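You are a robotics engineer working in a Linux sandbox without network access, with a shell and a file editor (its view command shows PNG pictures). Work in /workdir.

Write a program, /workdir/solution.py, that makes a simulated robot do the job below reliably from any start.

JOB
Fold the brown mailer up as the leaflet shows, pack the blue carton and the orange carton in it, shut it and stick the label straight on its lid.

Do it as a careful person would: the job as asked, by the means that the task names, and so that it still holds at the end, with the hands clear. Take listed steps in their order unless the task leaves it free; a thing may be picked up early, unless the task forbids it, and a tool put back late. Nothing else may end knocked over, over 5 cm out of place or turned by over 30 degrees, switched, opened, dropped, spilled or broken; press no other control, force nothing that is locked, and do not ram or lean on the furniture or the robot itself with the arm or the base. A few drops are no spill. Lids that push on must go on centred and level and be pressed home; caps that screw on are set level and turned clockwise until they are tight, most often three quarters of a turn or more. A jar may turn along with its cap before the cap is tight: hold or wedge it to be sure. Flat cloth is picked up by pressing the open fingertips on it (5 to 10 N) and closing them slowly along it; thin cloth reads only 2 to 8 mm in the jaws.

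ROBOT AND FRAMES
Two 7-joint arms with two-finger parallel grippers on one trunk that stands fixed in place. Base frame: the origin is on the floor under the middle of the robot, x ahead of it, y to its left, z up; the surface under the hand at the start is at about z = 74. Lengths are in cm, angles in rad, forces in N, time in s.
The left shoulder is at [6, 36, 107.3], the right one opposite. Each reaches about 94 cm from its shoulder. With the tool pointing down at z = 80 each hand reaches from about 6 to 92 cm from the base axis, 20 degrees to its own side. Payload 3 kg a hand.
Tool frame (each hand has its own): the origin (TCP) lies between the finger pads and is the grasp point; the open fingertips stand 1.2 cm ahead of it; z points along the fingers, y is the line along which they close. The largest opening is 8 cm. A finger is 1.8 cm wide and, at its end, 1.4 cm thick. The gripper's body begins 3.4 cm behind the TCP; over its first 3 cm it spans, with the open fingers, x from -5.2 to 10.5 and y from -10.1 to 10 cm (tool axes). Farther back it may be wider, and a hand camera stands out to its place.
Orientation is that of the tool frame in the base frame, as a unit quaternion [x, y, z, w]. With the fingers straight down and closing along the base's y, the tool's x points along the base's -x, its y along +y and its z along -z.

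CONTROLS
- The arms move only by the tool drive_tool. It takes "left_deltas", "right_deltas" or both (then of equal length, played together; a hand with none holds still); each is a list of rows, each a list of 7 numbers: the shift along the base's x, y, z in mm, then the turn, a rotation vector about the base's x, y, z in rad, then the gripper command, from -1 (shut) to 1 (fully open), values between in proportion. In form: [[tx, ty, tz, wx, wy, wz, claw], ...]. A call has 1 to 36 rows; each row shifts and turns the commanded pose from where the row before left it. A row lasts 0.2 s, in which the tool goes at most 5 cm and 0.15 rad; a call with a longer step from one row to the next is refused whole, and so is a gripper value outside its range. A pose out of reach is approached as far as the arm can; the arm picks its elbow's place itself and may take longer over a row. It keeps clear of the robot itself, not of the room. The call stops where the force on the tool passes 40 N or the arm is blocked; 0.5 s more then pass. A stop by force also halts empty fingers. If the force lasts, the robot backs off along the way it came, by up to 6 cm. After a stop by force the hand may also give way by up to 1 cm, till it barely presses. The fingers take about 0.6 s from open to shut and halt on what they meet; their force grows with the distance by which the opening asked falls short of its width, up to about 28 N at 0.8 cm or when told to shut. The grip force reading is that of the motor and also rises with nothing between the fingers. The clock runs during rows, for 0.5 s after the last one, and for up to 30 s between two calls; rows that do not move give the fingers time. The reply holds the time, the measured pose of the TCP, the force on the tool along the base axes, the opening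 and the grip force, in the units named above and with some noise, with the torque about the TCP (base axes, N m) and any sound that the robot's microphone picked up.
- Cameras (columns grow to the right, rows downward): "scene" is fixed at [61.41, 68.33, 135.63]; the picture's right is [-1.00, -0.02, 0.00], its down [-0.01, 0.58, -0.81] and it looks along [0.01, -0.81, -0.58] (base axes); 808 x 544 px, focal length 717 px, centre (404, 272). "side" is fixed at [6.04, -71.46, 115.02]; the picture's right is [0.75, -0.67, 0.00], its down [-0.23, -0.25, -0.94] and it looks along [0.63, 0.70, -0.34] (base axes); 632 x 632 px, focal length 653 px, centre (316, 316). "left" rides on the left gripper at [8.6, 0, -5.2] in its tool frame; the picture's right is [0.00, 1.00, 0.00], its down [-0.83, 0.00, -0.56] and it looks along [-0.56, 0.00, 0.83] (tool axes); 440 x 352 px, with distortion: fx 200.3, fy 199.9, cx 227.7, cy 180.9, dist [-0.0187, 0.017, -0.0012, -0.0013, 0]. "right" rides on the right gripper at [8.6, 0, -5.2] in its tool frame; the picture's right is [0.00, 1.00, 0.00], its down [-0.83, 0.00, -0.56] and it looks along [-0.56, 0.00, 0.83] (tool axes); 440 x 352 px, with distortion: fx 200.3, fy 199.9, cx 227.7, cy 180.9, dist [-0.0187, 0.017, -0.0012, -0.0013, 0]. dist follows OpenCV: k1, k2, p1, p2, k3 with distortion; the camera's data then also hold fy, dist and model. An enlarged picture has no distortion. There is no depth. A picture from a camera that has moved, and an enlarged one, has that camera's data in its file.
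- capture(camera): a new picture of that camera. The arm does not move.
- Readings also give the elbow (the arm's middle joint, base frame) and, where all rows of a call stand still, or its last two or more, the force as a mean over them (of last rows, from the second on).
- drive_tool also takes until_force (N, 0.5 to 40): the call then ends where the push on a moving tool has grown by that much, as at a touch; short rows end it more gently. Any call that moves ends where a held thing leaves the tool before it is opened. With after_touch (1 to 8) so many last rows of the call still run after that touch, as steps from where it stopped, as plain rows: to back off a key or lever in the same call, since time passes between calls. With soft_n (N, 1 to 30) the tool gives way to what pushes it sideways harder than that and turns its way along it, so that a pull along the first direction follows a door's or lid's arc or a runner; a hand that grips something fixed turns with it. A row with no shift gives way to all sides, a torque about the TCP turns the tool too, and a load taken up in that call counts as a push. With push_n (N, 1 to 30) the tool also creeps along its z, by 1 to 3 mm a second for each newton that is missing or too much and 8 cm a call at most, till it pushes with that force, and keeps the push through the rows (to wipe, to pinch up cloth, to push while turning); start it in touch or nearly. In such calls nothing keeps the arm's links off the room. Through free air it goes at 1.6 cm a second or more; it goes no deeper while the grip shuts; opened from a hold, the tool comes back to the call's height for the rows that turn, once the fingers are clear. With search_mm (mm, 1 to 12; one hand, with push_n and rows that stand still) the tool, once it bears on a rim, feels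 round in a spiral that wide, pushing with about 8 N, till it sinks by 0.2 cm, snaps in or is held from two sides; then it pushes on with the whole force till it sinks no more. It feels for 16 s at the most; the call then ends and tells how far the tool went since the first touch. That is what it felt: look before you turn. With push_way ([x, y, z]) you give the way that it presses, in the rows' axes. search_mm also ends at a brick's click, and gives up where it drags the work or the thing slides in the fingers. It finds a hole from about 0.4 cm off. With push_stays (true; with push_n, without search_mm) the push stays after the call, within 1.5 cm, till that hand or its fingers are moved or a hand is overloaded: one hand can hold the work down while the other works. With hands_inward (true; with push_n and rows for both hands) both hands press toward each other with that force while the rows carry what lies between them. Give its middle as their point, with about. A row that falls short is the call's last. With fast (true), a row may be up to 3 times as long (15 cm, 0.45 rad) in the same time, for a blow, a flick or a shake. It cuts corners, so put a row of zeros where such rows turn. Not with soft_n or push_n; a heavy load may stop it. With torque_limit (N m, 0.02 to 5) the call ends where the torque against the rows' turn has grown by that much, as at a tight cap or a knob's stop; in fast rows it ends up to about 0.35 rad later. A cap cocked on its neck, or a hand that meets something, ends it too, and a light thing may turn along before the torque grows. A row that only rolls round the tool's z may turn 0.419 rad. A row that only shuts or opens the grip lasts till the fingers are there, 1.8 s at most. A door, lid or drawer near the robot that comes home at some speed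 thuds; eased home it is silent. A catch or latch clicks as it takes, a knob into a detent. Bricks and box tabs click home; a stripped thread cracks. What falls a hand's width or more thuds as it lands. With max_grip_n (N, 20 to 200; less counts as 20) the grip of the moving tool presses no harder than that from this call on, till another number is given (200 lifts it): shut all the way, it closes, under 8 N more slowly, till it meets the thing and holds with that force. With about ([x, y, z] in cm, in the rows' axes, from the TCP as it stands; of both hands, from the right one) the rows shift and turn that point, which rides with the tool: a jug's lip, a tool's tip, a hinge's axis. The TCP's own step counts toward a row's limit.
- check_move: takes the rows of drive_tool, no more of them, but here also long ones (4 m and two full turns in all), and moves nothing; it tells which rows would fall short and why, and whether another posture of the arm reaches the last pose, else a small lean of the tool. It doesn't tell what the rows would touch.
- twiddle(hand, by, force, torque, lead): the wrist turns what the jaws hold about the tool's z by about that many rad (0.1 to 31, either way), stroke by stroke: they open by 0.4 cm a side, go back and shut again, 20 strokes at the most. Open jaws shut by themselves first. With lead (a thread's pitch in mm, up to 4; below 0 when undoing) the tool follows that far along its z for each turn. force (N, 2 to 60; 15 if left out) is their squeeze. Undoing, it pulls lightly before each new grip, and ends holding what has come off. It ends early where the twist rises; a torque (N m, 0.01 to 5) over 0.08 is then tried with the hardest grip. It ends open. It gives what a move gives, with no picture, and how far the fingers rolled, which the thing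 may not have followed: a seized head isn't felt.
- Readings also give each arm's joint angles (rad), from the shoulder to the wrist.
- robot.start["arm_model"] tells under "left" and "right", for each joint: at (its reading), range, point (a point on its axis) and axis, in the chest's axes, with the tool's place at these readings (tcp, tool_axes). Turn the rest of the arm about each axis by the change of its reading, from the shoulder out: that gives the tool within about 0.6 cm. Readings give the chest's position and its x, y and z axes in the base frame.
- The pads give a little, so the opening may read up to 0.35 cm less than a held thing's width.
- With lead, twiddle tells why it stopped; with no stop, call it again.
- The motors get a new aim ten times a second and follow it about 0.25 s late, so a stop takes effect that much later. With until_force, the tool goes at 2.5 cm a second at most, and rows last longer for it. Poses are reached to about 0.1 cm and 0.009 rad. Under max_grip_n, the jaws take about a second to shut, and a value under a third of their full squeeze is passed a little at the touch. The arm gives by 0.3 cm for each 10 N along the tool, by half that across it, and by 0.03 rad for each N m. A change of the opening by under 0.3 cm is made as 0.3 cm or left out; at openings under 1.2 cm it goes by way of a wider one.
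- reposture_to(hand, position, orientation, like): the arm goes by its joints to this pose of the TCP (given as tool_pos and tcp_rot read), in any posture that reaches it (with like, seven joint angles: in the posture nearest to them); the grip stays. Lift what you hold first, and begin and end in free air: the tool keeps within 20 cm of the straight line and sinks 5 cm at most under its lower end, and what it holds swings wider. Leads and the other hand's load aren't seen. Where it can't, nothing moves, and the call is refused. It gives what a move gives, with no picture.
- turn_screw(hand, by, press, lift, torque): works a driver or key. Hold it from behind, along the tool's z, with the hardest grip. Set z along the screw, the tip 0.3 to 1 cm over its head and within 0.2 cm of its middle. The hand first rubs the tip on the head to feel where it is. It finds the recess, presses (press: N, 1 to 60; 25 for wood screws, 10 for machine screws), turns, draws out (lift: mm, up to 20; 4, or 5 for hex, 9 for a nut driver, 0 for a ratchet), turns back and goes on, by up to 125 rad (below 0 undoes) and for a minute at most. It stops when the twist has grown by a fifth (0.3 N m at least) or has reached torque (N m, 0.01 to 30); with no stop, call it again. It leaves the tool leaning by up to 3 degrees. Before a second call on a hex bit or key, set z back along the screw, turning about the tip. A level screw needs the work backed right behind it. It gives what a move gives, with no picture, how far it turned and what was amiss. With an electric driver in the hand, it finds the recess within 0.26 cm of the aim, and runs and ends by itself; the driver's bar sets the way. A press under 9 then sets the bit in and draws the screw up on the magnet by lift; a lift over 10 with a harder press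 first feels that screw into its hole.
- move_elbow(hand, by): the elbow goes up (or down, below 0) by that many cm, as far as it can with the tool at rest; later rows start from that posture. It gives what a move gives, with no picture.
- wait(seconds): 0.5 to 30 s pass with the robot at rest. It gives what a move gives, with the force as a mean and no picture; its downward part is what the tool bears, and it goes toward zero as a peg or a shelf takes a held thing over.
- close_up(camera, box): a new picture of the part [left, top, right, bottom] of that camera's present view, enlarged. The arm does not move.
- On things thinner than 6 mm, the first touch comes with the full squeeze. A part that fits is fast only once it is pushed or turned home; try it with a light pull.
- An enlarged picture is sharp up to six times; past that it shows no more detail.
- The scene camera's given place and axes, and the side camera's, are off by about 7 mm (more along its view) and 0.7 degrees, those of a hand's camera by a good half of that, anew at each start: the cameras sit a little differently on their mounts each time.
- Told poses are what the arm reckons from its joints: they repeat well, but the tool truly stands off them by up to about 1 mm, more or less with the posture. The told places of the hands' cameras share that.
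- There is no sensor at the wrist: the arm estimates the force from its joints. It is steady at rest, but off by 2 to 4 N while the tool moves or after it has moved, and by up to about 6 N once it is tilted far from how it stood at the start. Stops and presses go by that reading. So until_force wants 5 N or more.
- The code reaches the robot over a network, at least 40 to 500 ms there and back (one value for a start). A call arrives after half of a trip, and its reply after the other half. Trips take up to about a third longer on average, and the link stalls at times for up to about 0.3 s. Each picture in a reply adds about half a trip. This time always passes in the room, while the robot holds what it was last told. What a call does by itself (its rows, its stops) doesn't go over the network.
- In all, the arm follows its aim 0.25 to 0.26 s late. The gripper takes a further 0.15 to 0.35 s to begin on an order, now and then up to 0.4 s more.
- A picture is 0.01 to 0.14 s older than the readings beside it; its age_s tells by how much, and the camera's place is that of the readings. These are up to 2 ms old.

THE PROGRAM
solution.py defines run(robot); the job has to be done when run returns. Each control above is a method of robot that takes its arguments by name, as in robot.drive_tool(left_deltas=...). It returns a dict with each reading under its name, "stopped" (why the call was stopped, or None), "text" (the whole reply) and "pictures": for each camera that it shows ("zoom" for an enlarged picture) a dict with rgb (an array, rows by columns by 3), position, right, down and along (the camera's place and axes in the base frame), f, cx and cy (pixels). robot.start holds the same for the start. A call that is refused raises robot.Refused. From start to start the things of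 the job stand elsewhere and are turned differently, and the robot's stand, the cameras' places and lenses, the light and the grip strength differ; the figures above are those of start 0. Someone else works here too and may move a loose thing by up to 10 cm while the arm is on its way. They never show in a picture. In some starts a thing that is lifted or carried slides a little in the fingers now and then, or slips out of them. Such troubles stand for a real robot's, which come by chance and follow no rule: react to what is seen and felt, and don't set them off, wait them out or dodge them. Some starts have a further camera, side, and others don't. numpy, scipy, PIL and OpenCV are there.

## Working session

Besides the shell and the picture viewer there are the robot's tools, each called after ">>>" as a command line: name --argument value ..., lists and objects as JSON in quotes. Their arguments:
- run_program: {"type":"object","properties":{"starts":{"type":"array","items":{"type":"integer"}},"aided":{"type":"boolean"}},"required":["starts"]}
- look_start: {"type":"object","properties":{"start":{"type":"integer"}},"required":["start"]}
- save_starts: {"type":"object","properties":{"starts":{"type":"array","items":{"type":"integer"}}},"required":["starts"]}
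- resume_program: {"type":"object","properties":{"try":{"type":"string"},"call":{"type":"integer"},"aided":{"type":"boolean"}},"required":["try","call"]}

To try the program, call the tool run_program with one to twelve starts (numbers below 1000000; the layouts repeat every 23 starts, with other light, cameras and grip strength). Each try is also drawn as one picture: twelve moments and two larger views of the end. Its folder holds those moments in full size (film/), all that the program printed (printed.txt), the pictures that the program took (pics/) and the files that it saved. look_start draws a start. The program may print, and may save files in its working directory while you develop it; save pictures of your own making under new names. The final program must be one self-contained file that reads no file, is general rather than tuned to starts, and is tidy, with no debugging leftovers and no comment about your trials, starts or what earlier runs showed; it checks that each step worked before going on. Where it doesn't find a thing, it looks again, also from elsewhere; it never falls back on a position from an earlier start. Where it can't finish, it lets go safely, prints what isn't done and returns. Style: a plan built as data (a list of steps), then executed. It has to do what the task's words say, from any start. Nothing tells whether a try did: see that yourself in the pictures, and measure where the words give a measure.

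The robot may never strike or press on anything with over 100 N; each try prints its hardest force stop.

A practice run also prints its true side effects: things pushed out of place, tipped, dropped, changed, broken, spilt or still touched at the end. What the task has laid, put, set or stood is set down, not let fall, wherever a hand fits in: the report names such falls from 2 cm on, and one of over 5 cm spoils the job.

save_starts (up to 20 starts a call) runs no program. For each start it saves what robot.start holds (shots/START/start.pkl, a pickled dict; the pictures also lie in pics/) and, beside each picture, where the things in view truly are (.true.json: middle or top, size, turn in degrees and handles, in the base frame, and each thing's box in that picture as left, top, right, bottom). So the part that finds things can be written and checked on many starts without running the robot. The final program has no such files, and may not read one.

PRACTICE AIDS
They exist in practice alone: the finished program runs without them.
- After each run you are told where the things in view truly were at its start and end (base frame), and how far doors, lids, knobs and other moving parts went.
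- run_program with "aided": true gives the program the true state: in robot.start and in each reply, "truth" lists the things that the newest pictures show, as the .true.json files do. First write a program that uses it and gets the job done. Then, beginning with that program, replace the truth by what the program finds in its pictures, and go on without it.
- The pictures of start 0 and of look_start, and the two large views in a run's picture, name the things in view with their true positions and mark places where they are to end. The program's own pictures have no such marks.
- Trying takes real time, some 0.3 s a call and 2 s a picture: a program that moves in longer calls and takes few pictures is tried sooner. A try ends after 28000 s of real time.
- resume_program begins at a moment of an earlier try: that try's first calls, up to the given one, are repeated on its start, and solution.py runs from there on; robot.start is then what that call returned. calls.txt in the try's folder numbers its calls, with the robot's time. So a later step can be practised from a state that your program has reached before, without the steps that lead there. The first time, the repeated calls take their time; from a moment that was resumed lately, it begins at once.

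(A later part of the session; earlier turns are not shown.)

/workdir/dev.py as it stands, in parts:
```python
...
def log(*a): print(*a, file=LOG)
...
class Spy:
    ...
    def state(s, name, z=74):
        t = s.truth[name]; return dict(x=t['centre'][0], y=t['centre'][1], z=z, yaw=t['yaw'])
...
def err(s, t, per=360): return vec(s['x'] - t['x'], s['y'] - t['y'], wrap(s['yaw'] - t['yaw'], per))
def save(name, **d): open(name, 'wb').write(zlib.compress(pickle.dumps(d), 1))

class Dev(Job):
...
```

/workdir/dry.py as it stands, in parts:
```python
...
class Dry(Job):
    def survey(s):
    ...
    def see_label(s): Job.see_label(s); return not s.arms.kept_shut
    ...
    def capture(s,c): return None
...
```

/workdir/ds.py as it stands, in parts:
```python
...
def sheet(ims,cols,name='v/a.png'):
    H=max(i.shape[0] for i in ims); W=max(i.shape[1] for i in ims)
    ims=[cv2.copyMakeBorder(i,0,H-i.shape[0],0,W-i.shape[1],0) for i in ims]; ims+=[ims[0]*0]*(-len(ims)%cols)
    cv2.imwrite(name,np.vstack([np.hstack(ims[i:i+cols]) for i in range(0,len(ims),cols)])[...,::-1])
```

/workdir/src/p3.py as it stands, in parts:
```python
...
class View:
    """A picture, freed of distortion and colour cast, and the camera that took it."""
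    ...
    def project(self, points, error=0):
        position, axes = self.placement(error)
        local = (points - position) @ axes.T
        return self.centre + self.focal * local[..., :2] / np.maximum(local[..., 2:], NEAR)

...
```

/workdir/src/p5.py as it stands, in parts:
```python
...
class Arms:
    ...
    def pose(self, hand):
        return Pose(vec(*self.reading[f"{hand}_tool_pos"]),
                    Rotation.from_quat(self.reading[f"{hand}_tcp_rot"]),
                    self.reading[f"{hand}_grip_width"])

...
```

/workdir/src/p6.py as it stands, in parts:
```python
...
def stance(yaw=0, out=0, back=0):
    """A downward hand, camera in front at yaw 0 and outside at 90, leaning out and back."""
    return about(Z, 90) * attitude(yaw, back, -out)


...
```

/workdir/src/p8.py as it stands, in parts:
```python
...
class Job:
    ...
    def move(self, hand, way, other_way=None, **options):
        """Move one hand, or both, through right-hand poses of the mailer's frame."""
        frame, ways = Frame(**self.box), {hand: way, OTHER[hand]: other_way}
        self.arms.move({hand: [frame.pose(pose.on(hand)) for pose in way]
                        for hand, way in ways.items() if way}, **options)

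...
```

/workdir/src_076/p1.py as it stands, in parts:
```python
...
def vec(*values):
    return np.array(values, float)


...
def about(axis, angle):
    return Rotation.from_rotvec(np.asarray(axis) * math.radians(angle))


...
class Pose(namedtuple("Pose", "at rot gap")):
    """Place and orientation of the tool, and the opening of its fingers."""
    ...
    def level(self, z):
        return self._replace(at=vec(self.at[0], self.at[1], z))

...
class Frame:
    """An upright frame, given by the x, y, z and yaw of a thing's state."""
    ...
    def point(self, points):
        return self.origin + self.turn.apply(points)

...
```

View /workdir/runs/078_start197/film.png

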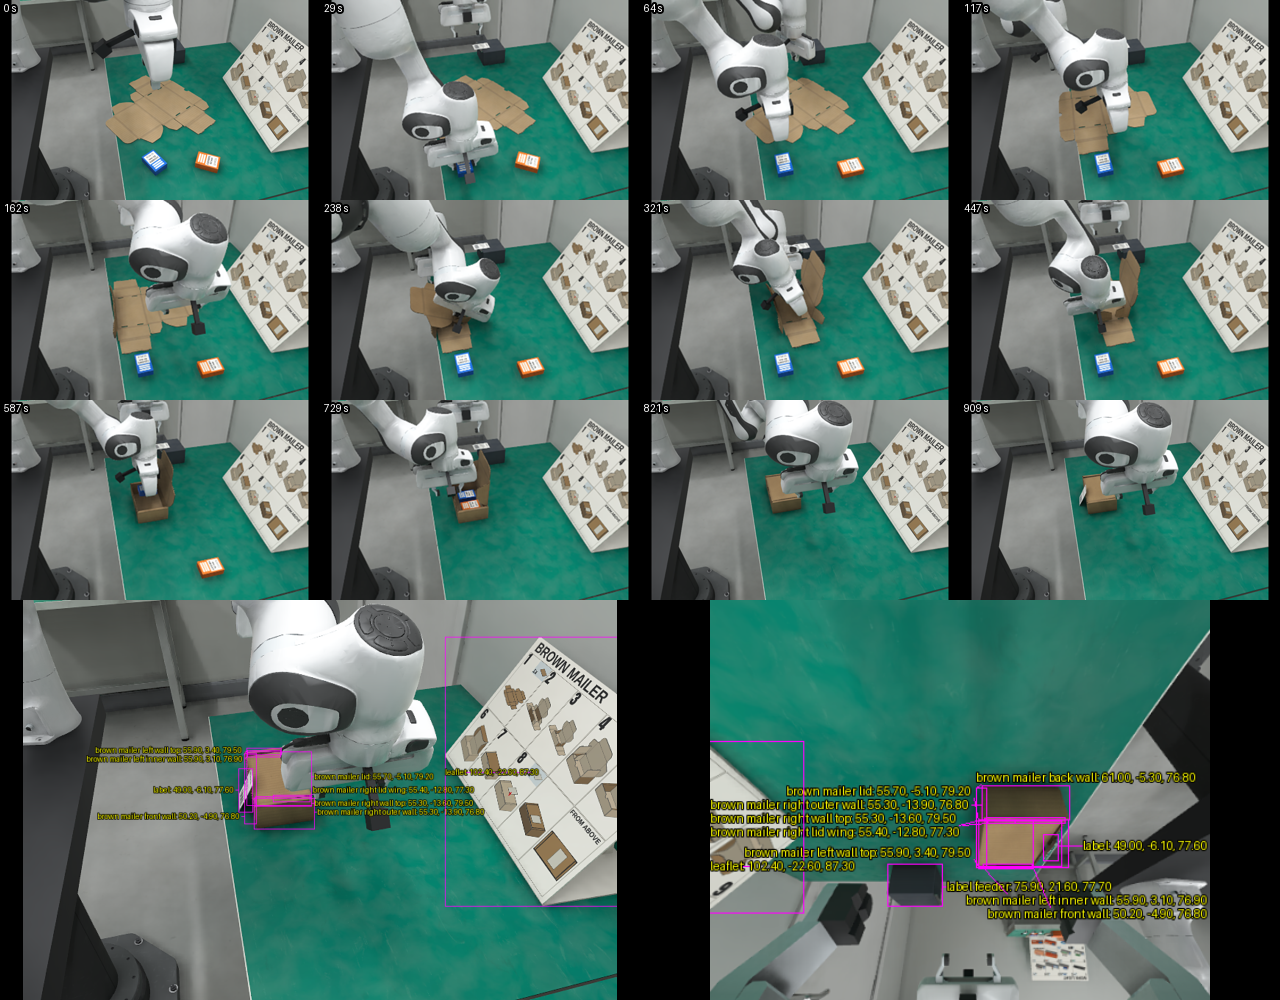

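```bash
cd /workdir && python3 - <<'E'
from PIL import Image
import glob
d='runs/078_start197/pics/'
ims=[Image.open(d+n).convert('RGB') for n in ('438_left.png','443_scene.png','444_side.png','447_left.png','449_left.png','450_right.png')]
W=Image.new('RGB',(1500,900))
W.paste(ims[0].resize((500,400)),(0,0)); W.paste(ims[1].crop((100,100,600,500)),(500,0)); W.paste(ims[2].crop((66,116,566,516)),(1000,0))
for i,im in enumerate(ims[3:]): W.paste(im.resize((500,400)),(500*i,420))
W.crop((0,0,1500,820)).save('v/a.png')
E
for r in 077_start186 077_start188 077_start190 078_start198 078_start206; do grep -E "take_label|stick_label" runs/$r/log.txt | grep -oE "Lb=\S+|STOP.{20}" | head -12| tr '\n' ' '; echo; done
```

```text
Lb=(63.8,31.1,7.9,-115) Lb=(63.1,31.5,8.5,-115,t38) Lb=(60.0,32.9,14.9,-115,t59) Lb=(62.6,33.9,18.0,-115,t77) Lb=(58.4,-7.8,14.8,-91,t55) Lb=(58.4,-7.9,14.7,-91,t55) Lb=(58.4,-7.9,9.7,-91,t56) Lb=(57.5,-7.9,6.6,-91,t2) Lb=(57.5,-7.9,6.5,-91,t2) Lb=(57.5,-7.9,6.5,-91) Lb=(57.0,-7.9,5.5,-91,t1) Lb=(57.0,-7.9,5.4,-91,t2) 
Lb=(74.4,19.5,8.0,-61) Lb=(73.5,19.0,8.7,-61,t47) Lb=(70.6,17.4,14.8,-61,t60) Lb=(71.3,20.1,17.8,-61,t77) Lb=(71.3,20.1,17.8,-60,t77) Lb=(58.5,-8.1,14.6,-90,t56) Lb=(58.5,-8.1,14.6,-90,t55) Lb=(58.5,-8.1,9.6,-90,t55) Lb=(57.6,-8.1,6.5,-90,t1) Lb=(57.0,-8.1,5.5,-90,t2) Lb=(57.0,-8.1,5.4,-90,t2) Lb=(57.0,-8.1,5.4,-90,t3) 
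Lb=(71.4,21.9,8.0,-62) Lb=(70.7,21.5,8.5,-62,t34) Lb=(67.5,19.8,15.0,-62,t60) Lb=(68.3,22.5,18.2,-62,t77) Lb=(58.4,-8.1,14.9,-89,t55) Lb=(58.4,-8.1,14.8,-90,t55) Lb=(58.5,-8.1,9.8,-90,t56) Lb=(57.5,-8.1,6.7,-90,t1) Lb=(57.6,-8.1,6.7,-90,t2) Lb=(57.6,-8.1,6.6,-90,t7) Lb=(57.6,-8.0,6.7,-90,t4) Lb=(56.9,-8.0,5.4,-90,t2) 
Lb=(68.5,27.0,8.0,-57) Lb=(67.6,26.5,8.6,-57,t49) Lb=(65.0,24.7,14.7,-57,t60) Lb=(65.5,27.5,17.8,-57,t77) Lb=(58.0,-8.2,14.6,-90,t54) Lb=(57.8,-8.3,14.6,-90,t55) Lb=(57.8,-8.2,14.6,-90,t55) Lb=(57.8,-8.3,9.6,-90,t55) Lb=(56.9,-8.3,6.5,-90,t1) Lb=(56.9,-8.3,6.4,-90,t1) Lb=(56.9,-8.2,6.4,-91,t1) Lb=(56.4,-8.2,5.4,-91,t2) 
Lb=(77.3,30.5,7.9,-93) Lb=(76.1,30.5,8.7,-93,t54) Lb=(73.1,30.7,14.7,-93,t60) Lb=(75.1,32.6,17.7,-93,t77) Lb=(58.2,7.0,14.5,-91,t55) Lb=(58.2,7.0,9.4,-91,t55) Lb=(57.3,7.0,6.4,-91,t2) Lb=(56.9,7.0,5.4,-91,t2) Lb=(56.8,7.0,5.4,-91,t2) Lb=(56.9,7.0,5.4,-91,t3) 
```

View /workdir/v/a.png

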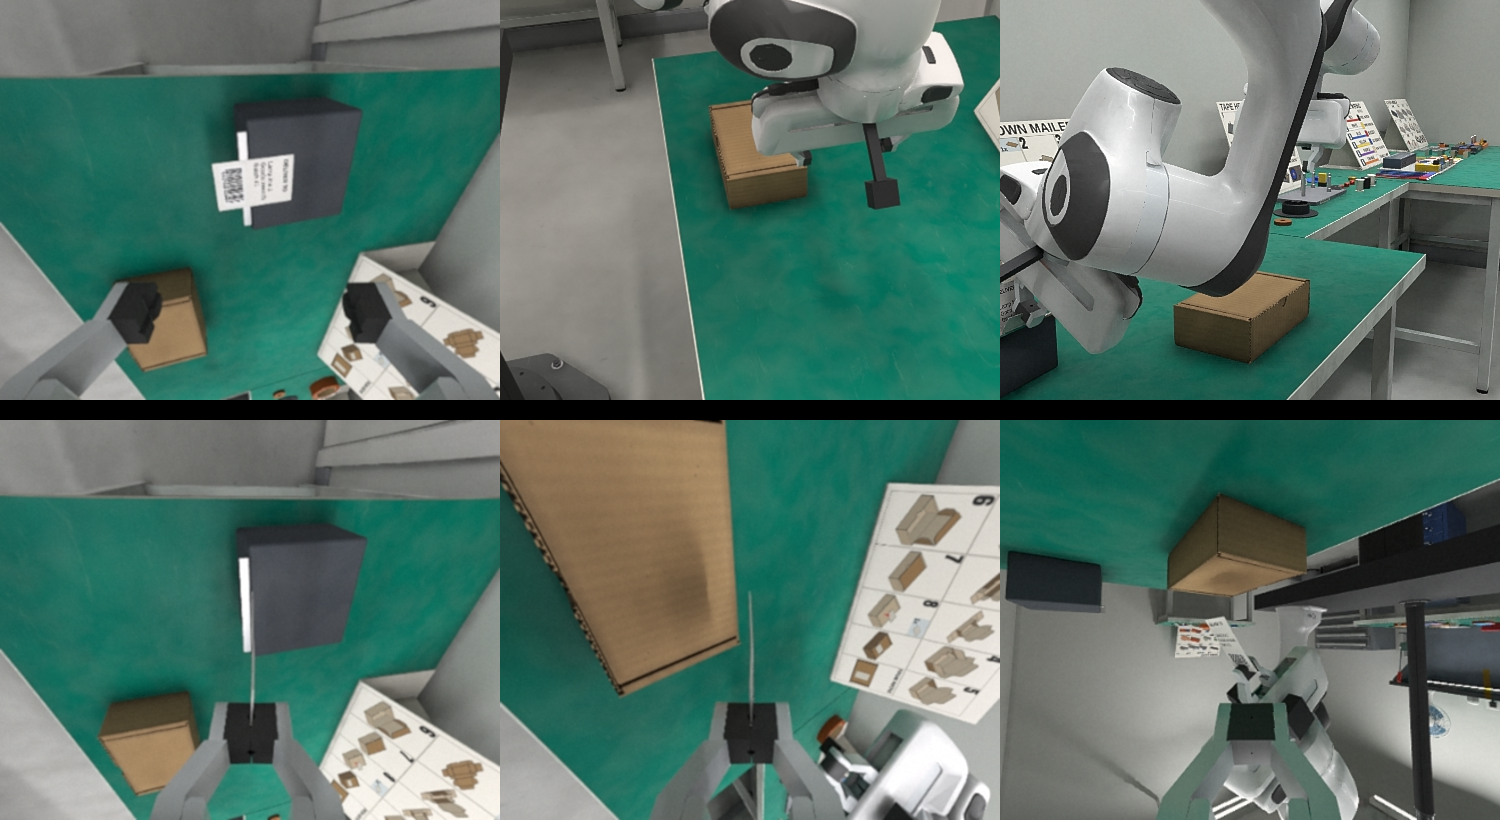

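```bash
cd /workdir && for d in runs/07[4-8]_*; do if grep -q -E "take_label|stick_label" $d/log.txt; then echo -n "${d#runs/} "; grep -E "take_label|stick_label" $d/log.txt | grep -oE "Lb=\S+|STOP.{45}" | sed 's/STOP.*/STOP/; s/Lb=//' | head -11| tr '\n' ' '; echo; fi; done | cut -c1-250; grep -n "LABEL =" src/*.py; sed -n '/^def feeder_top/,/^def find_packed/p' src/p4.py; sed -n '/^def find_label/,/^def [a-e,g-z]/p' src/p4.py | head -60
```

```text
076_start166 (59.9,14.6,7.9,-105) (58.8,14.8,8.7,-105,t51) (55.8,15.6,14.7,-105,t60) (58.3,16.8,17.8,-102,t78) (58.5,-8.0,14.6,-91,t55) (58.5,-8.1,14.6,-91,t55) (58.4,-8.1,9.6,-91,t55) (57.5,-8.1,6.4,-91,t2) (57.5,-8.1,6.4,-91,t1) (57.6,-8.1,6.4,-91,
076_start169 (72.7,34.1,8.0,-109) (71.8,34.5,9.3,-109,t57) STOP (68.2,38.3,17.0,-133,t80) (68.1,38.3,17.0,-136,t83) (62.8,-7.2,13.7,-101,t92) (57.8,-12.9,16.8,-122,t114) 
076_start178 (76.5,32.0,7.9,-88) (75.7,32.0,8.4,-87,t35) (72.2,31.7,15.0,-87,t60) (74.1,33.5,18.1,-84,t78) (58.1,2.7,14.9,-90,t54) (58.1,2.8,14.8,-90,t55) (58.1,2.8,9.8,-90,t55) (57.1,2.7,6.6,-90,t1) (57.1,2.7,6.6,-90) (57.2,2.7,6.5,-91,t2) (56.5,2.7
076_start179 
076_start181 (60.0,31.5,7.9,-106) (58.8,31.8,8.9,-107,t58) (56.0,32.7,14.7,-106,t60) (59.0,33.9,17.8,-108,t77) (58.9,33.9,17.8,-108,t77) (58.4,-8.1,14.6,-89,t54) (58.4,-8.1,14.5,-89,t55) (58.4,-8.1,14.5,-90,t55) (58.4,-8.1,9.5,-89,t55) (57.5,-8.2,6.5
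077_start186 (63.8,31.1,7.9,-115) (63.1,31.5,8.5,-115,t38) (60.0,32.9,14.9,-115,t59) (62.6,33.9,18.0,-115,t77) (58.4,-7.8,14.8,-91,t55) (58.4,-7.9,14.7,-91,t55) (58.4,-7.9,9.7,-91,t56) (57.5,-7.9,6.6,-91,t2) (57.5,-7.9,6.5,-91,t2) (57.5,-7.9,6.5,-91)
077_start188 (74.4,19.5,8.0,-61) (73.5,19.0,8.7,-61,t47) (70.6,17.4,14.8,-61,t60) (71.3,20.1,17.8,-61,t77) (71.3,20.1,17.8,-60,t77) (58.5,-8.1,14.6,-90,t56) (58.5,-8.1,14.6,-90,t55) (58.5,-8.1,9.6,-90,t55) (57.6,-8.1,6.5,-90,t1) (57.0,-8.1,5.5,-90,t2
077_start190 (71.4,21.9,8.0,-62) (70.7,21.5,8.5,-62,t34) (67.5,19.8,15.0,-62,t60) (68.3,22.5,18.2,-62,t77) (58.4,-8.1,14.9,-89,t55) (58.4,-8.1,14.8,-90,t55) (58.5,-8.1,9.8,-90,t56) (57.5,-8.1,6.7,-90,t1) (57.6,-8.1,6.7,-90,t2) (57.6,-8.1,6.6,-90,t7) 
078_start197 (71.5,21.4,8.0,-89) (70.0,21.4,9.8,-88,t83) STOP (67.1,21.6,14.1,-89,t60) (68.9,23.7,17.0,-89,t78) (58.1,-8.0,13.8,-90,t56) (58.1,-8.1,13.8,-90,t56) (58.1,-8.0,8.9,-90,t56) (56.3,-8.1,7.4,-90,t56) (56.2,-8.1,7.5,-90,t57) (56.3,-8.0,7.4,-
078_start198 (68.5,27.0,8.0,-57) (67.6,26.5,8.6,-57,t49) (65.0,24.7,14.7,-57,t60) (65.5,27.5,17.8,-57,t77) (58.0,-8.2,14.6,-90,t54) (57.8,-8.3,14.6,-90,t55) (57.8,-8.2,14.6,-90,t55) (57.8,-8.3,9.6,-90,t55) (56.9,-8.3,6.5,-90,t1) (56.9,-8.3,6.4,-90,t1
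078_start206 (77.3,30.5,7.9,-93) (76.1,30.5,8.7,-93,t54) (73.1,30.7,14.7,-93,t60) (75.1,32.6,17.7,-93,t77) (58.2,7.0,14.5,-91,t55) (58.2,7.0,9.4,-91,t55) (57.3,7.0,6.4,-91,t2) (56.9,7.0,5.4,-91,t2) (56.8,7.0,5.4,-91,t2) (56.9,7.0,5.4,-91,t3) 
src/p2.py:5:LABEL = (5.0, 7.5)
def feeder_top(label):
    """The top of the feeder on which a label lies, its front end overhanging."""
    return [Frame(**label).point(prism(rectangle(-6, 6, -1.35, 10.45), 0, 0))]


def find_label(views, z, within):
    """Where the label lies on its feeder, searching the given cells."""
    top = z + FEEDER_HEIGHT
    white, dark, green = (from_above(views, c, top) * within for c in ("white", "dark", "table"))
    layers = [(3 * white - dark - green, block(*LABEL, 0)), (dark - 2 * white - green, feeder_top)]
    state, area = best_place(layers, range(-180, 180, 6), top)
    if area < 40:
        raise Trouble("the label is not in sight")
    return state


def find_label_near(view, label):
    """The exact place of a label that is seen from close by, if it still lies on its feeder."""
    z, near = label["z"] - FEEDER_HEIGHT, np.linalg.norm(GRID - [label["x"], label["y"]], axis=2) < 14
    label, _ = fit_outline([view], [ndimage.binary_fill_holes(view.mask("white"))], block(*LABEL, 0),
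                           find_label([view], z, near), dict(x=1, y=1, yaw=6), (14, 8, 5, 3, 3))
    return label if area_seen([view], "white", label, rectangle(-2.5, 2.5, -3.75, 3.75), 0) > 20 else None
def find_label(views, z, within):
    """Where the label lies on its feeder, searching the given cells."""
    top = z + FEEDER_HEIGHT
    white, dark, green = (from_above(views, c, top) * within for c in ("white", "dark", "table"))
    layers = [(3 * white - dark - green, block(*LABEL, 0)), (dark - 2 * white - green, feeder_top)]
    state, area = best_place(layers, range(-180, 180, 6), top)
    if area < 40:
        raise Trouble("the label is not in sight")
    return state


def find_label_near(view, label):
    """The exact place of a label that is seen from close by, if it still lies on its feeder."""
    z, near = label["z"] - FEEDER_HEIGHT, np.linalg.norm(GRID - [label["x"], label["y"]], axis=2) < 14
    label, _ = fit_outline([view], [ndimage.binary_fill_holes(view.mask("white"))], block(*LABEL, 0),
                           find_label([view], z, near), dict(x=1, y=1, yaw=6), (14, 8, 5, 3, 3))
    return label if area_seen([view], "white", label, rectangle(-2.5, 2.5, -3.75, 3.75), 0) > 20 else None
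```

```bash
cd /workdir && cat src/p3.py; cat ds.py
```

```text
# ---------------------------------------------------------------- pictures

COLOURS = {  # ranges of hue, saturation and brightness in a white-balanced picture
    "card": ((20, 55), (0.2, 0.66), (0.08, 1.5)),
    "table": ((135, 190), (0.3, 1.0), (0.08, 1.5)),
    "orange": ((5, 28), (0.58, 1.0), (0.15, 1.5)),
    "blue": ((205, 240), (0.35, 1.0), (0.3, 1.5)),
    "white": ((0, 360), (0.0, 0.16), (0.5, 1.5)),
    "dark": ((0, 360), (0.0, 0.45), (0.0, 0.45)),
}
NEAR = 6.0
EDGE_FRINGE = 0.4  # pixels by which a blurred border seems to lie inside the true one


def sample(image, pixels):
    """The image's values at these pixels, interpolated."""
    flat = np.ascontiguousarray(pixels, np.float32).reshape(-1, pixels.shape[-2], 2)
    values = cv2.remap(image, flat, None, cv2.INTER_LINEAR, borderMode=cv2.BORDER_REPLICATE)
    return values.reshape(pixels.shape[:-1] + image.shape[2:])


class View:
    """A picture, freed of distortion and colour cast, and the camera that took it."""

    def __init__(self, camera, picture, mount=np.zeros(6)):
        self.camera, self.mount = camera, mount
        self.focal = vec(picture["f"], picture.get("fy", picture["f"]))
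        self.centre = vec(picture["cx"], picture["cy"]) - 0.5
        self.position = vec(*picture["position"])
        self.axes = np.array([picture["right"], picture["down"], picture["along"]], float)
        rgb = picture["rgb"].astype(np.float32) / 255
        if "dist" in picture:
            lens = np.vstack([np.c_[np.diag(self.focal), self.centre], Z])
            maps = cv2.initUndistortRectifyMap(lens, vec(*picture["dist"]), None, lens,
                                               rgb.shape[1::-1], cv2.CV_32FC1)
            rgb = cv2.remap(rgb, *maps, cv2.INTER_LINEAR, borderMode=cv2.BORDER_REPLICATE)
        _, saturation, value = cv2.split(cv2.cvtColor(rgb, cv2.COLOR_RGB2HSV))
        greys = rgb[(saturation < 0.2) & (value > 0.25) & (value < 0.95)]
        if len(greys) > 500:
            rgb = rgb / np.median(greys / greys.mean(1, keepdims=True), 0)
        self.rgb = cv2.GaussianBlur(rgb, (0, 0), 0.6)
        self.hsv = cv2.cvtColor(self.rgb, cv2.COLOR_RGB2HSV)
        self.size = vec(*rgb.shape[1::-1])

    def mask(self, colour):
        low, high = np.array(COLOURS[colour]).T
        return ((self.hsv >= low) & (self.hsv <= high)).all(2)

    def placement(self, error=0):
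        """The camera's position and axes, its mount being off by a shift and a turn."""
        mount = self.mount + error
        turn = cv2.Rodrigues(np.radians(mount[3:]))[0]
        return self.position + mount[:3] @ self.axes, turn.T @ self.axes

    def project(self, points, error=0):
        position, axes = self.placement(error)
        local = (points - position) @ axes.T
        return self.centre + self.focal * local[..., :2] / np.maximum(local[..., 2:], NEAR)

    def holds(self, pixels, border=3):
        return ((pixels >= border) & (pixels <= self.size - 1 - border)).all(-1)

    def draw(self, solids):
        mask = np.zeros(self.rgb.shape[:2], np.uint8)
        for corners in solids:
            hull = cv2.convexHull(np.round(self.project(corners) * 16).astype(np.int32))
            cv2.fillConvexPoly(mask, hull, 1, shift=4)
        return mask

    def render(self, panels):
        """For each pixel, which of these thin solids is the nearest there, counting from 1."""
        position, axes = self.placement()
        numbers, nearest = np.zeros(self.rgb.shape[:2], np.uint8), np.full(self.rgb.shape[:2], 999, np.float32)
        for number, corners in enumerate(panels, 1):
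            mask, local = self.draw([corners]), (corners - position) @ axes.T
            left, top, width, height = cv2.boundingRect(mask)
            pixels = np.argwhere(mask[top:top + height, left:left + width]) + [top, left]
            normal = local[len(local) // 2] - local[0]
            facing = (pixels[:, ::-1] - self.centre) / self.focal @ normal[:2] + normal[2]
            depth = np.clip(local.mean(0) @ normal / facing, local[:, 2].min(), local[:, 2].max())
            seen = depth < nearest[tuple(pixels.T)]
            numbers[tuple(pixels[seen].T)], nearest[tuple(pixels[seen].T)] = number, depth[seen]
        return numbers

    def outline(self, solids, error=0):
        """Samples along the solids' common silhouette: corner pairs, shares and normals."""
        drawn = self.draw(solids).astype(np.float32)
        rows, first = [], 0
        for corners in solids:
            pixels = self.project(corners, error)
            ring = cv2.convexHull(pixels.astype(np.float32), returnPoints=False).ravel()
            for a, b in zip(ring, np.roll(ring, -1)):
                along = pixels[b] - pixels[a]
                length = np.linalg.norm(along)
                if 5 < length < 2000:
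                    normal = vec(along[1], -along[0]) / length
                    rows += [(first + a, first + b, share, *normal)
                             for share in steps(2 / length, 1 - 2 / length, 3 / length)]
            first += len(corners)
        rows = np.array(rows).reshape(-1, 5)
        edges = Edges(rows[:, 0].astype(int), rows[:, 1].astype(int), rows[:, 2:3], rows[:, 3:])
        at = edges.pixels(self.project(np.vstack(solids), error))
        outside = at[:, None] + edges.normal[:, None] * vec(2.5, 4.5)[:, None]
        keep = self.holds(at, 5) & (sample(drawn, outside).max(1) < 0.3) if len(at) else []
        return Edges(*(part[keep] for part in edges))


class Edges(namedtuple("Edges", "first second share normal")):
    def pixels(self, corner_pixels):
        return corner_pixels[self.first] * (1 - self.share) + corner_pixels[self.second] * self.share


def edge_offsets(view, inside, at, normal, reach):
    """How far along each normal the region really ends, or nan where it does not."""
    along = np.arange(-reach, reach + 0.1, 0.5)
    profile = sample(inside, at[:, None] + normal[:, None] * along[:, None])
    ends = (profile[:, :-1] >= 0.5) & (profile[:, 1:] < 0.5)
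    distance = np.where(ends, np.abs(along[:-1] + 0.25), np.inf)
    rough = along[distance.argmin(1)] + 0.25
    span = np.arange(-2.75, 2.8, 0.5)
    colours = sample(view.rgb, at[:, None] + normal[:, None] * (rough[:, None] + span)[..., None])
    tint = colours - colours.mean(2, keepdims=True)
    near, far = tint[:, :2].mean(1), tint[:, -2:].mean(1)
    contrast = np.maximum(((near - far) ** 2).sum(1), 1e-6)
    share = ((tint - far[:, None]) * (near - far)[:, None]).sum(2) / contrast[:, None]
    return np.where(ends.any(1), rough + (share.clip(0, 1).mean(1) - 0.5) * 6 + EDGE_FRINGE, np.nan)


def fit_outline(views, regions, solids_of, state, spread, reaches=(8, 5, 3, 2, 2)):
    """Adjust the state until the model's silhouette lies on the regions' borders.

    spread names the free values and how far each may be off; a name (camera, i) is
    one of the six errors of that camera's mount. Returns the new state and the
    share of the silhouette that was found where the model has it.
    """
    names, prior = list(spread), np.array([state.get(name, 0.0) for name in spread])
    sigma, values, matched = np.array(list(spread.values()), float), prior.copy(), 0.0
    regions = [region.astype(np.float32) for region in regions]

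    def error(trial, view):
        return np.array([trial.get((view.camera, i), 0.0) for i in range(6)])

    for reach in reaches:
        trials = [{**state, **dict(zip(names, values + nudge))}
                  for nudge in [0, *np.diag(sigma) * 0.01]]
        solids = [solids_of(trial) for trial in trials]
        slopes, misses = [], []
        for view, region in zip(views, regions):
            edges = view.outline(solids[0], error(trials[0], view))
            if len(edges.first):
                at = np.array([edges.pixels(view.project(np.vstack(corners), error(trial, view)))
                               for trial, corners in zip(trials, solids)])
                slopes.append(((at[1:] - at[0]) * edges.normal).sum(2).T / 0.01)
                misses.append(edge_offsets(view, region, at[0], edges.normal, reach))
        if not misses:
            break
        slopes, misses = np.vstack(slopes), np.concatenate(misses)
        found = np.isfinite(misses)
        slopes, misses, change = slopes[found], misses[found], np.zeros(len(names))
        for _ in range(4):
            weights = 0.5 / (1 + ((misses - slopes @ change) / (reach / 4)) ** 2) ** 2
            change = np.linalg.solve(slopes.T * weights @ slopes + np.eye(len(names)),
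                                     slopes.T * weights @ misses + (prior - values) / sigma)
        values = values + change * sigma
        matched = (np.abs(misses - slopes @ change) < 1.2).sum() / len(found)
    return {**state, **dict(zip(names, values))}, matched


"""dataset helpers"""
import sys,pickle,glob,zlib,time
for f in sorted(glob.glob('src/p*.py')): exec(compile(open(f).read(),f,'exec'))
np.set_printoptions(precision=2,suppress=True,linewidth=220)
LONG = {'front': 'front wall', 'back': 'back wall', 'lid': 'lid', 'tuck': 'tuck flap'}
SHORT = {'front': 'fw', 'back': 'bw', 'lid': 'l', 'tuck': 'tf'}
for _s in HANDS:
    for _k, _v, _a in (('front ear',) * 2 + ('fe',), ('back ear',) * 2 + ('be',), ('outer', 'outer wall', 'o'), ('top', 'wall top', 't'), ('inner', 'inner wall', 'i'), ('wing', 'lid wing', 'w')):
        LONG[f'{_s} {_k}'] = f'{_s} {_v}'; SHORT[f'{_s} {_k}'] = _s[0].upper() + _a
def load(f): return pickle.loads(zlib.decompress(open(f,'rb').read()))
def thing(d,name,z=74):
    t=d['truth'][name]; return dict(x=t['centre'][0],y=t['centre'][1],z=z,yaw=t['yaw'])
def true_box(d): return {**thing(d,'brown mailer'),**{k:d['truth'][v]['now'] for k,v in LONG.items() if v in d['truth']}}
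def views_of(d,cams=None): return [View(c,p,d['mounts'].get(c,np.zeros(6))) for c,p,n in d['pics'] if cams is None or c in cams]
def overlay(v,solids=None,scale=1,col=(255,0,255),im=None):
    if im is None: im=cv2.resize((v.rgb.clip(0,1)*255).astype(np.uint8),None,fx=scale,fy=scale,interpolation=cv2.INTER_CUBIC)
    for c in solids or []:
        h=cv2.convexHull(np.round(((v.project(c)+.5)*scale-.5)*16).astype(np.int32)); cv2.polylines(im,[h],True,col,1,cv2.LINE_AA,4)
    return im
def sheet(ims,cols,name='v/a.png'):
    H=max(i.shape[0] for i in ims); W=max(i.shape[1] for i in ims)
    ims=[cv2.copyMakeBorder(i,0,H-i.shape[0],0,W-i.shape[1],0) for i in ims]; ims+=[ims[0]*0]*(-len(ims)%cols)
    cv2.imwrite(name,np.vstack([np.hstack(ims[i:i+cols]) for i in range(0,len(ims),cols)])[...,::-1])
```

```bash
cd /workdir && cat b.py; cat ed.py; sed -n 1,75p src/p4.py
```

```text
"""b.py [final] | [upto=N] [truth=0] [from=RUNDIR:STEP] [extra=file]"""
import sys,glob,base64,pickle,zlib,py_compile
src=''.join(open(f).read() for f in sorted(glob.glob('src/p*.py')))
cfg={}; extra=''
for a in sys.argv[1:]:
    if a=='final': cfg=None; break
    k,v=a.split('=',1)
    if k=='from':
        d,n=v.split(':'); d=glob.glob(f'runs/{d}*'); assert len(d)==1,d
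        raw=open(f'{d[0]}/state_{int(n):02d}.pk','rb').read(); cfg['state']=base64.b64encode(raw).decode(); print('resume',d[0][5:],'call',pickle.loads(zlib.decompress(raw))['n'])
    elif k=='extra': extra=open(v).read()
    elif k=='after': cfg[k]=v
    else: cfg[k]=int(v)
if cfg is not None: src+=f'\nCFG={cfg!r}\n'+open('dev.py').read()+extra
open('solution.py','w').write(src); py_compile.compile('solution.py',doraise=True)
def edit(p,*pairs):
    p=p if '.' in p else f'src/{p}.py'; s=open(p).read()
    for a,b in pairs:
        if isinstance(a,tuple):
            assert s.count(a[0])==1,(p,s.count(a[0]),a); i=s.index(a[0]); j=s.index(a[1],i+1) if a[1] else len(s); s=s[:i]+b+s[j:]
        else:
            assert s.count(a)==1,(p,s.count(a),a); s=s.replace(a,b)
    open(p,'w').write(s)

# ---------------------------------------------------------------- finding things

CELL = 0.5
GRID = np.dstack(np.meshgrid(np.arange(25, 115, CELL), np.arange(-70, 60, CELL), indexing="ij"))
STAMP = np.dstack(np.meshgrid(*[np.arange(-48, 48.1, CELL)] * 2, indexing="ij"))


def from_above(views, colour, height):
    """For each cell of a level plane, how many of the views see this colour there."""
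    points = np.dstack([GRID, np.full(GRID.shape[:2], height)])
    votes = np.zeros(GRID.shape[:2], np.float32)
    for view in views:
        pixels = view.project(points)
        votes += view.holds(pixels) & (sample(view.mask(colour).astype(np.float32), pixels) > 0.5)
    return votes


def footprint(solids, grid=GRID):
    mask = np.zeros(grid.shape[:2], np.uint8)
    for corners in solids:
        cells = np.round((corners[:, :2] - grid[0, 0])[:, ::-1] / CELL * 16).astype(np.int32)
        cv2.fillConvexPoly(mask, cv2.convexHull(cells), 1, shift=4)
    return mask > 0


def covered(evidence, solids_of, yaw):
    """For each cell, the sum of the evidence under a shape that stands there."""
    stamp = footprint(solids_of(dict(x=0, y=0, z=0, yaw=yaw)), STAMP)
    margin = min(np.argwhere(stamp).min(), len(stamp) - 1 - np.argwhere(stamp).max())
    stamp = stamp[margin:len(stamp) - margin, margin:len(stamp) - margin].astype(np.float32)
    return cv2.filter2D(evidence.astype(np.float32), -1, stamp, borderType=cv2.BORDER_CONSTANT)


def best_place(layers, yaws, z):
    """The state in which the layers' shapes cover the most of their evidence, and its area."""
    scores = np.array([sum(covered(*layer, yaw) for layer in layers) for yaw in yaws])
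    turn, *cell = np.unravel_index(scores.argmax(), scores.shape)
    x, y = GRID[tuple(cell)]
    return dict(x=x, y=y, z=z, yaw=yaws[turn]), scores.max() * CELL ** 2


def value_at(layer, points):
    return sample(layer.astype(np.float32), (points[..., :2] - GRID[0, 0])[..., ::-1] / CELL)


def closed(mask, size):
    return cv2.morphologyEx(mask.astype(np.uint8), cv2.MORPH_CLOSE, np.ones((size, size))) > 0


def find_table(views, z):
    """The cells of the table top, and the x of its front edge."""
    green = ndimage.binary_opening(from_above(views, "table", z) > 0)
    fronts = GRID[green.argmax(0), 0, 0][green.sum(0) * CELL > 10]
    if len(fronts) * CELL < 30:
        raise Trouble("the table is not in sight")
    edge = np.percentile(fronts, 35) - CELL / 2
    strip = GRID[green & (GRID[..., 0] > edge + 1) & (GRID[..., 0] < edge + 12)]
    right, left = np.percentile(strip[:, 1], [0.5, 99.5])
    return (GRID[..., 0] > edge) & (GRID[..., 1] > right) & (GRID[..., 1] < left), edge


def find_mailer(views, state, swing):
    """Roughly where the mailer is, folded as in this state and turned by up to swing from it."""
    card, table = (from_above(views, colour, state["z"]).clip(0, 1) for colour in ("card", "table"))
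    place, area = best_place([(card - table, lambda place: mailer_solids({**state, **place}))],
                             state["yaw"] + steps(-swing, swing, 5), state["z"])
    if area < 90:
        raise Trouble("the mailer is not in sight")
    return {**state, **place, "yaw": wrap(place["yaw"])}


def likeness(views):
    """The function that scores a mailer's state: card where it has panels, each evenly lit."""
    layers = []
```

```bash
cd /workdir && cat > x_label.py <<'E'

def run(robot):
    spy = Spy(robot); job = Dev(spy); job.survey(); arms = job.arms; ims = []
    job.see_label(); log('label err', err(job.label, spy.state('label')), spy.truth['label'], spy.truth.get('label feeder'))
    L = Frame(**job.label)
    def pinch(y, z, gap):
        rot = about(X, 33) * stance(-90)
        return L.pose(Pose(vec(0, y, z) + gap / 2 * about(X, 33).apply(Y), rot, gap))
    arms.move({'right': [L.pose(Pose(vec(19, -3, 1), stance(90, out=42), 8)).level(98), L.pose(Pose(vec(19, -3, -0.5), stance(90, out=42), 8))]})
    def shot():
        p = spy.capture(camera='right')['pictures']['right']; v = View('right', p, job.mounts['right']); u, w = v.project(L.point(vec(0, -1, 1))); 
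        ims.append(cv2.resize(spy.close_up(camera='right', box=[int(u - 50), int(w - 40), int(u + 50), int(w + 40)])['pictures']['zoom']['rgb'], (500, 400)))
    arms.move({"left": [pinch(-8, 8, 2.8), pinch(-8, 0.1, 2.8)]})
    arms.move({"left": [pinch(-3.9, 0.1, 2.8)]}, 5); shot()
    for p in ((-3.5, .8, 1.6), (-3.4, 1.0, 1.2), (-3.3, 1.4, 0), (-3.5, 2.5, 0), (-4, 4.5, 0)):
        with suppress(Trouble): arms.move({"left": [pinch(*p)]}, 2, dwell=0.4)
        shot()
    cv2.imwrite('sheet.png', np.vstack([np.hstack(ims[:3]), np.hstack(ims[3:])])[..., ::-1])
E
python3 b.py extra=x_label.py
```

```text
(no output)
```

>>> run_program --starts '[197,169]' --aided true

```text
start 197: the program ran to its end; ended at 33 s after 37 calls; force stops 1, the hardest at 40 N; side effects: pk label is still touched; picture: runs/079_start197/film.png
truly, at the start (base frame, cm): brown mailer middle [66.5, -10.1, 74.1], turned 118.0 degrees; blue carton middle [54.3, -37.9, 75.1], turned -154.0 degrees; brown mailer inside top [66.2, -10.3, 74.3], turned 118.0 degrees; orange carton middle [70.1, -41.9, 75.1], turned 57.0 degrees; label middle [71.5, 21.4, 81.5], turned -89.0 degrees; label feeder middle [76.0, 21.5, 77.7], turned -89.0 degrees; brown mailer right front ear middle [68.3, 3.2, 74.1], turned to -0.0 degrees (shut 90.0, open 0.0); brown mailer right inner wall middle [58.2, 5.2, 74.1], turned to 0.0 degrees (shut 90.0, open 0.0); brown mailer right wall top middle [59.6, 2.7, 74.1], turned to 0.0 degrees (shut 90.0, open 0.0); brown mailer right outer wall middle [61.0, 0.0, 74.1], turned to -0.0 degrees (shut 90.0, open 0.0); brown mailer front wall middle [73.6, -6.3, 74.1], turned to 0.0 degrees (shut 90.0, open 0.0); brown mailer left lid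 wing middle [57.0, -26.2, 74.1], turned to 0.0 degrees (shut 90.0, open 0.0); brown mailer right back ear middle [54.4, -4.3, 74.1], turned to 0.0 degrees (shut 90.0, open 0.0); brown mailer left back ear middle [64.7, -23.4, 74.1], turned to 0.0 degrees (shut 90.0, open 0.0); brown mailer tuck flap middle [45.9, -21.3, 74.1], turned to -0.0 degrees (shut 90.0, open 0.0); brown mailer lid middle [52.5, -17.7, 74.1], turned to -0.0 degrees (shut 90.0, open 0.0)
truly, at the end (base frame, cm): brown mailer middle [66.5, -10.1, 74.1], turned 118.0 degrees; blue carton middle [54.3, -37.9, 75.1], turned -154.0 degrees; brown mailer inside top [66.2, -10.3, 74.3], turned 118.0 degrees; orange carton middle [70.1, -41.9, 75.1], turned 57.0 degrees; label middle [70.1, 21.4, 83.8], turned -89.0 degrees; brown mailer right front ear middle [68.3, 3.2, 74.1], turned to -0.0 degrees (shut 90.0, open 0.0); brown mailer right outer wall middle [61.0, 0.0, 74.1], turned to -0.0 degrees (shut 90.0, open 0.0); brown mailer right wall top middle [59.6, 2.7, 74.1], turned to 0.0 degrees (shut 90.0, open 0.0); brown mailer front wall middle [73.6, -6.3, 74.1], turned to 0.0 degrees (shut 90.0, open 0.0); label feeder middle [76.0, 21.5, 77.7], turned -89.0 degrees; brown mailer right inner wall middle [58.2, 5.2, 74.1], turned to 0.0 degrees (shut 90.0, open 0.0); brown mailer right back ear middle [54.4, -4.3, 74.1], turned to 0.0 degrees (shut 90.0, open 0.0); brown mailer back wall middle [59.4, -13.9, 74.1], turned to -0.0 degrees (shut 90.0, open 0.0); brown mailer left front ear middle [78.6, -15.9, 74.1], turned to -0.0 degrees (shut 90.0, open 0.0); brown mailer left outer wall middle [72.0, -20.2, 74.1], turned to -0.0 degrees (shut 90.0, open 0.0); brown mailer right lid wing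 middle [47.8, -9.3, 74.1], turned to 0.0 degrees (shut 90.0, open 0.0)
truly, parts that move: brown mailer right front ear turns from 90 (shut) to 0 (open) degrees: -0 at the start, -0 to -0 on the way, -0 at the end; brown mailer right inner wall turns from 90 (shut) to 0 (open) degrees: 0 at the start, 0 to 0 on the way, 0 at the end; brown mailer right wall top turns from 90 (shut) to 0 (open) degrees: 0 at the start, 0 to 0 on the way, 0 at the end; brown mailer right outer wall turns from 90 (shut) to 0 (open) degrees: -0 at the start, -0 to -0 on the way, -0 at the end; brown mailer front wall turns from 90 (shut) to 0 (open) degrees: 0 at the start, 0 to 0 on the way, 0 at the end; brown mailer left lid wing turns from 90 (shut) to 0 (open) degrees: 0 at the start, 0 to 0 on the way, 0 at the end; brown mailer right back ear turns from 90 (shut) to 0 (open) degrees: 0 at the start, 0 to 0 on the way, 0 at the end; brown mailer left back ear turns from 90 (shut) to 0 (open) degrees: 0 at the start, 0 to 0 on the way, 0 at the end

start 169: the program ran to its end; ended at 28 s after 35 calls; force stops 0; side effects: pk label is still touched; picture: runs/079_start169/film.png
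truly, at the start (base frame, cm): brown mailer middle [67.8, -12.3, 74.1], turned -3.0 degrees; blue carton middle [68.2, -36.1, 75.1], turned -136.0 degrees; brown mailer inside top [67.8, -11.9, 74.3], turned -3.0 degrees; orange carton middle [57.6, -34.2, 75.1], turned 10.0 degrees; label middle [72.6, 34.2, 81.5], turned -109.0 degrees; brown mailer left front ear middle [56.6, -19.7, 74.1], turned to -0.0 degrees (shut 90.0, open 0.0); brown mailer front wall middle [67.4, -20.4, 74.1], turned to 0.0 degrees (shut 90.0, open 0.0); brown mailer left wall top middle [53.3, -11.7, 74.1], turned to -0.0 degrees (shut 90.0, open 0.0); brown mailer left outer wall middle [56.3, -11.8, 74.1], turned to -0.0 degrees (shut 90.0, open 0.0); brown mailer left inner wall middle [50.4, -11.5, 74.1], turned to -0.0 degrees (shut 90.0, open 0.0); brown mailer left back ear middle [57.3, -3.9, 74.1], turned to 0.0 degrees (shut 90.0, open 0.0); brown mailer left lid wing middle [58.9, 4.1, 74.1], turned to 0.0 degrees (shut 90.0, open 0.0); brown mailer right front ear middle [78.2, -20.8, 74.1], turned to -0.0 degrees (shut 90.0, open 0.0); brown mailer back wall middle [68.2, -4.3, 74.1], turned to -0.0 degrees (shut 90.0, open 0.0); brown mailer tuck flap middle [68.9, 11.1, 74.1], turned to -0.0 degrees (shut 90.0, open 0.0); brown mailer right outer wall middle [79.3, -12.9, 74.1], turned to -0.0 degrees (shut 90.0, open 0.0)
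truly, at the end (base frame, cm): brown mailer middle [67.8, -12.3, 74.1], turned -3.0 degrees; blue carton middle [68.2, -36.1, 75.1], turned -136.0 degrees; brown mailer inside top [67.8, -11.9, 74.3], turned -3.0 degrees; orange carton middle [57.6, -34.2, 75.1], turned 10.0 degrees; label middle [71.5, 34.6, 83.9], turned -109.0 degrees; brown mailer tuck flap middle [68.9, 11.1, 74.1], turned to -0.0 degrees (shut 90.0, open 0.0); label feeder middle [76.9, 32.7, 77.7], turned -109.0 degrees; brown mailer left lid wing middle [58.9, 4.1, 74.1], turned to 0.0 degrees (shut 90.0, open 0.0); brown mailer lid middle [68.5, 3.6, 74.1], turned to -0.0 degrees (shut 90.0, open 0.0); brown mailer right lid wing middle [78.1, 3.2, 74.1], turned to 0.0 degrees (shut 90.0, open 0.0); brown mailer back wall middle [68.2, -4.3, 74.1], turned to -0.0 degrees (shut 90.0, open 0.0); brown mailer left back ear middle [57.3, -3.9, 74.1], turned to 0.0 degrees (shut 90.0, open 0.0); brown mailer right back ear middle [79.0, -5.0, 74.1], turned to 0.0 degrees (shut 90.0, open 0.0); brown mailer left outer wall middle [56.3, -11.8, 74.1], turned to -0.0 degrees (shut 90.0, open 0.0); brown mailer left wall top middle [53.3, -11.7, 74.1], turned to -0.0 degrees (shut 90.0, open 0.0); brown mailer left inner wall middle [50.4, -11.5, 74.1], turned to -0.0 degrees (shut 90.0, open 0.0)
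truly, parts that move: brown mailer left front ear turns from 90 (shut) to 0 (open) degrees: -0 at the start, -0 to -0 on the way, -0 at the end; brown mailer front wall turns from 90 (shut) to 0 (open) degrees: 0 at the start, 0 to 0 on the way, 0 at the end; brown mailer left wall top turns from 90 (shut) to 0 (open) degrees: -0 at the start, -0 to -0 on the way, -0 at the end; brown mailer left outer wall turns from 90 (shut) to 0 (open) degrees: -0 at the start, -0 to -0 on the way, -0 at the end; brown mailer left inner wall turns from 90 (shut) to 0 (open) degrees: -0 at the start, -0 to -0 on the way, -0 at the end; brown mailer left back ear turns from 90 (shut) to 0 (open) degrees: 0 at the start, 0 to 0 on the way, 0 at the end; brown mailer left lid wing turns from 90 (shut) to 0 (open) degrees: 0 at the start, 0 to 0 on the way, 0 at the end; brown mailer right front ear turns from 90 (shut) to 0 (open) degrees: -0 at the start, -0 to -0 on the way, -0 at the end
```

```bash
cd /workdir && for s in 197 169; do grep -A20 "label err" runs/079_start$s/log.txt | cut -c1-420 | grep -v "^[0-9]* [0-9]*s  *$"; done; python3 -c "
import cv2,numpy as np
cv2.imwrite('v/a.png',cv2.resize(np.vstack([cv2.imread(f'runs/079_start{s}/sheet.png') for s in (197,169)]),None,fx=.85,fy=.85))"
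```

```text
label err [-0.21  0.19  0.43] {'name': 'label', 'centre': [71.5, 21.4, 81.5], 'size': [5.0, 7.5, 0.0], 'yaw': -89.0, 'tilt': 0, 'foot_top_z': [81.5, 81.6], 't': 14.9} {'name': 'label feeder', 'centre': [76.0, 21.5, 77.7], 'size': [12.0, 11.8, 7.5], 'yaw': -89.0, 'tilt': 0, 'foot_top_z': [74.0, 81.5], 't': 14.9}
16 19s  R[-1,0,0]w8.0 
17 21s  L[1,-1,1]w2.8 
18 22s  L[1,-1,0]w2.8 
21 24s  L[0,0,0]w1.6 Lb=(71.5,21.4,7.9,-89)
24 26s  L[0,0,0]w1.2 Lb=(71.6,21.4,8.1,-89)
27 27s  L[1,1,0]w0.0 Lb=(70.6,21.4,9.0,-89,t51) STOP stopped in row 3 (left hand): the force on the tool passed its limit at 40 N (the readings are from after the stop); the commanded pose is now the measured one
30 27s  Lb=(70.5,21.4,8.9,-89,t52)
31 27s  Lb=(70.5,21.4,8.9,-89,t51)
32 30s  L[1,1,1]w0.0 Lb=(70.9,21.4,8.8,-89,t11)
35 33s  L[0,0,0]w0.0 Lb=(70.1,21.4,9.8,-89,t36)
label err [0.11 0.27 0.45] {'name': 'label', 'centre': [72.6, 34.2, 81.5], 'size': [5.0, 7.5, 0.0], 'yaw': -109.0, 'tilt': 0, 'foot_top_z': [81.5, 81.6], 't': 12.6} {'name': 'label feeder', 'centre': [76.9, 32.7, 77.7], 'size': [12.0, 11.8, 7.5], 'yaw': -109.0, 'tilt': 0, 'foot_top_z': [74.0, 81.5], 't': 12.6}
16 17s  R[-2,0,1]w8.0 
17 18s  L[1,0,-1]w2.8 
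18 20s  L[0,1,-2]w2.8 
21 21s  L[0,0,-2]w1.6 Lb=(72.7,34.1,8.0,-109)
24 22s  L[2,0,-2]w1.2 Lb=(72.7,34.1,8.1,-109)
27 24s  L[2,1,-2]w0.0 Lb=(71.9,34.4,8.7,-109,t42)
30 26s  L[1,0,-3]w0.0 Lb=(72.2,34.3,8.9,-108,t15)
33 28s  L[2,0,-3]w0.0 Lb=(71.5,34.6,9.9,-108,t38)
35 28s  Lb=(71.5,34.6,9.9,-109,t38)
```

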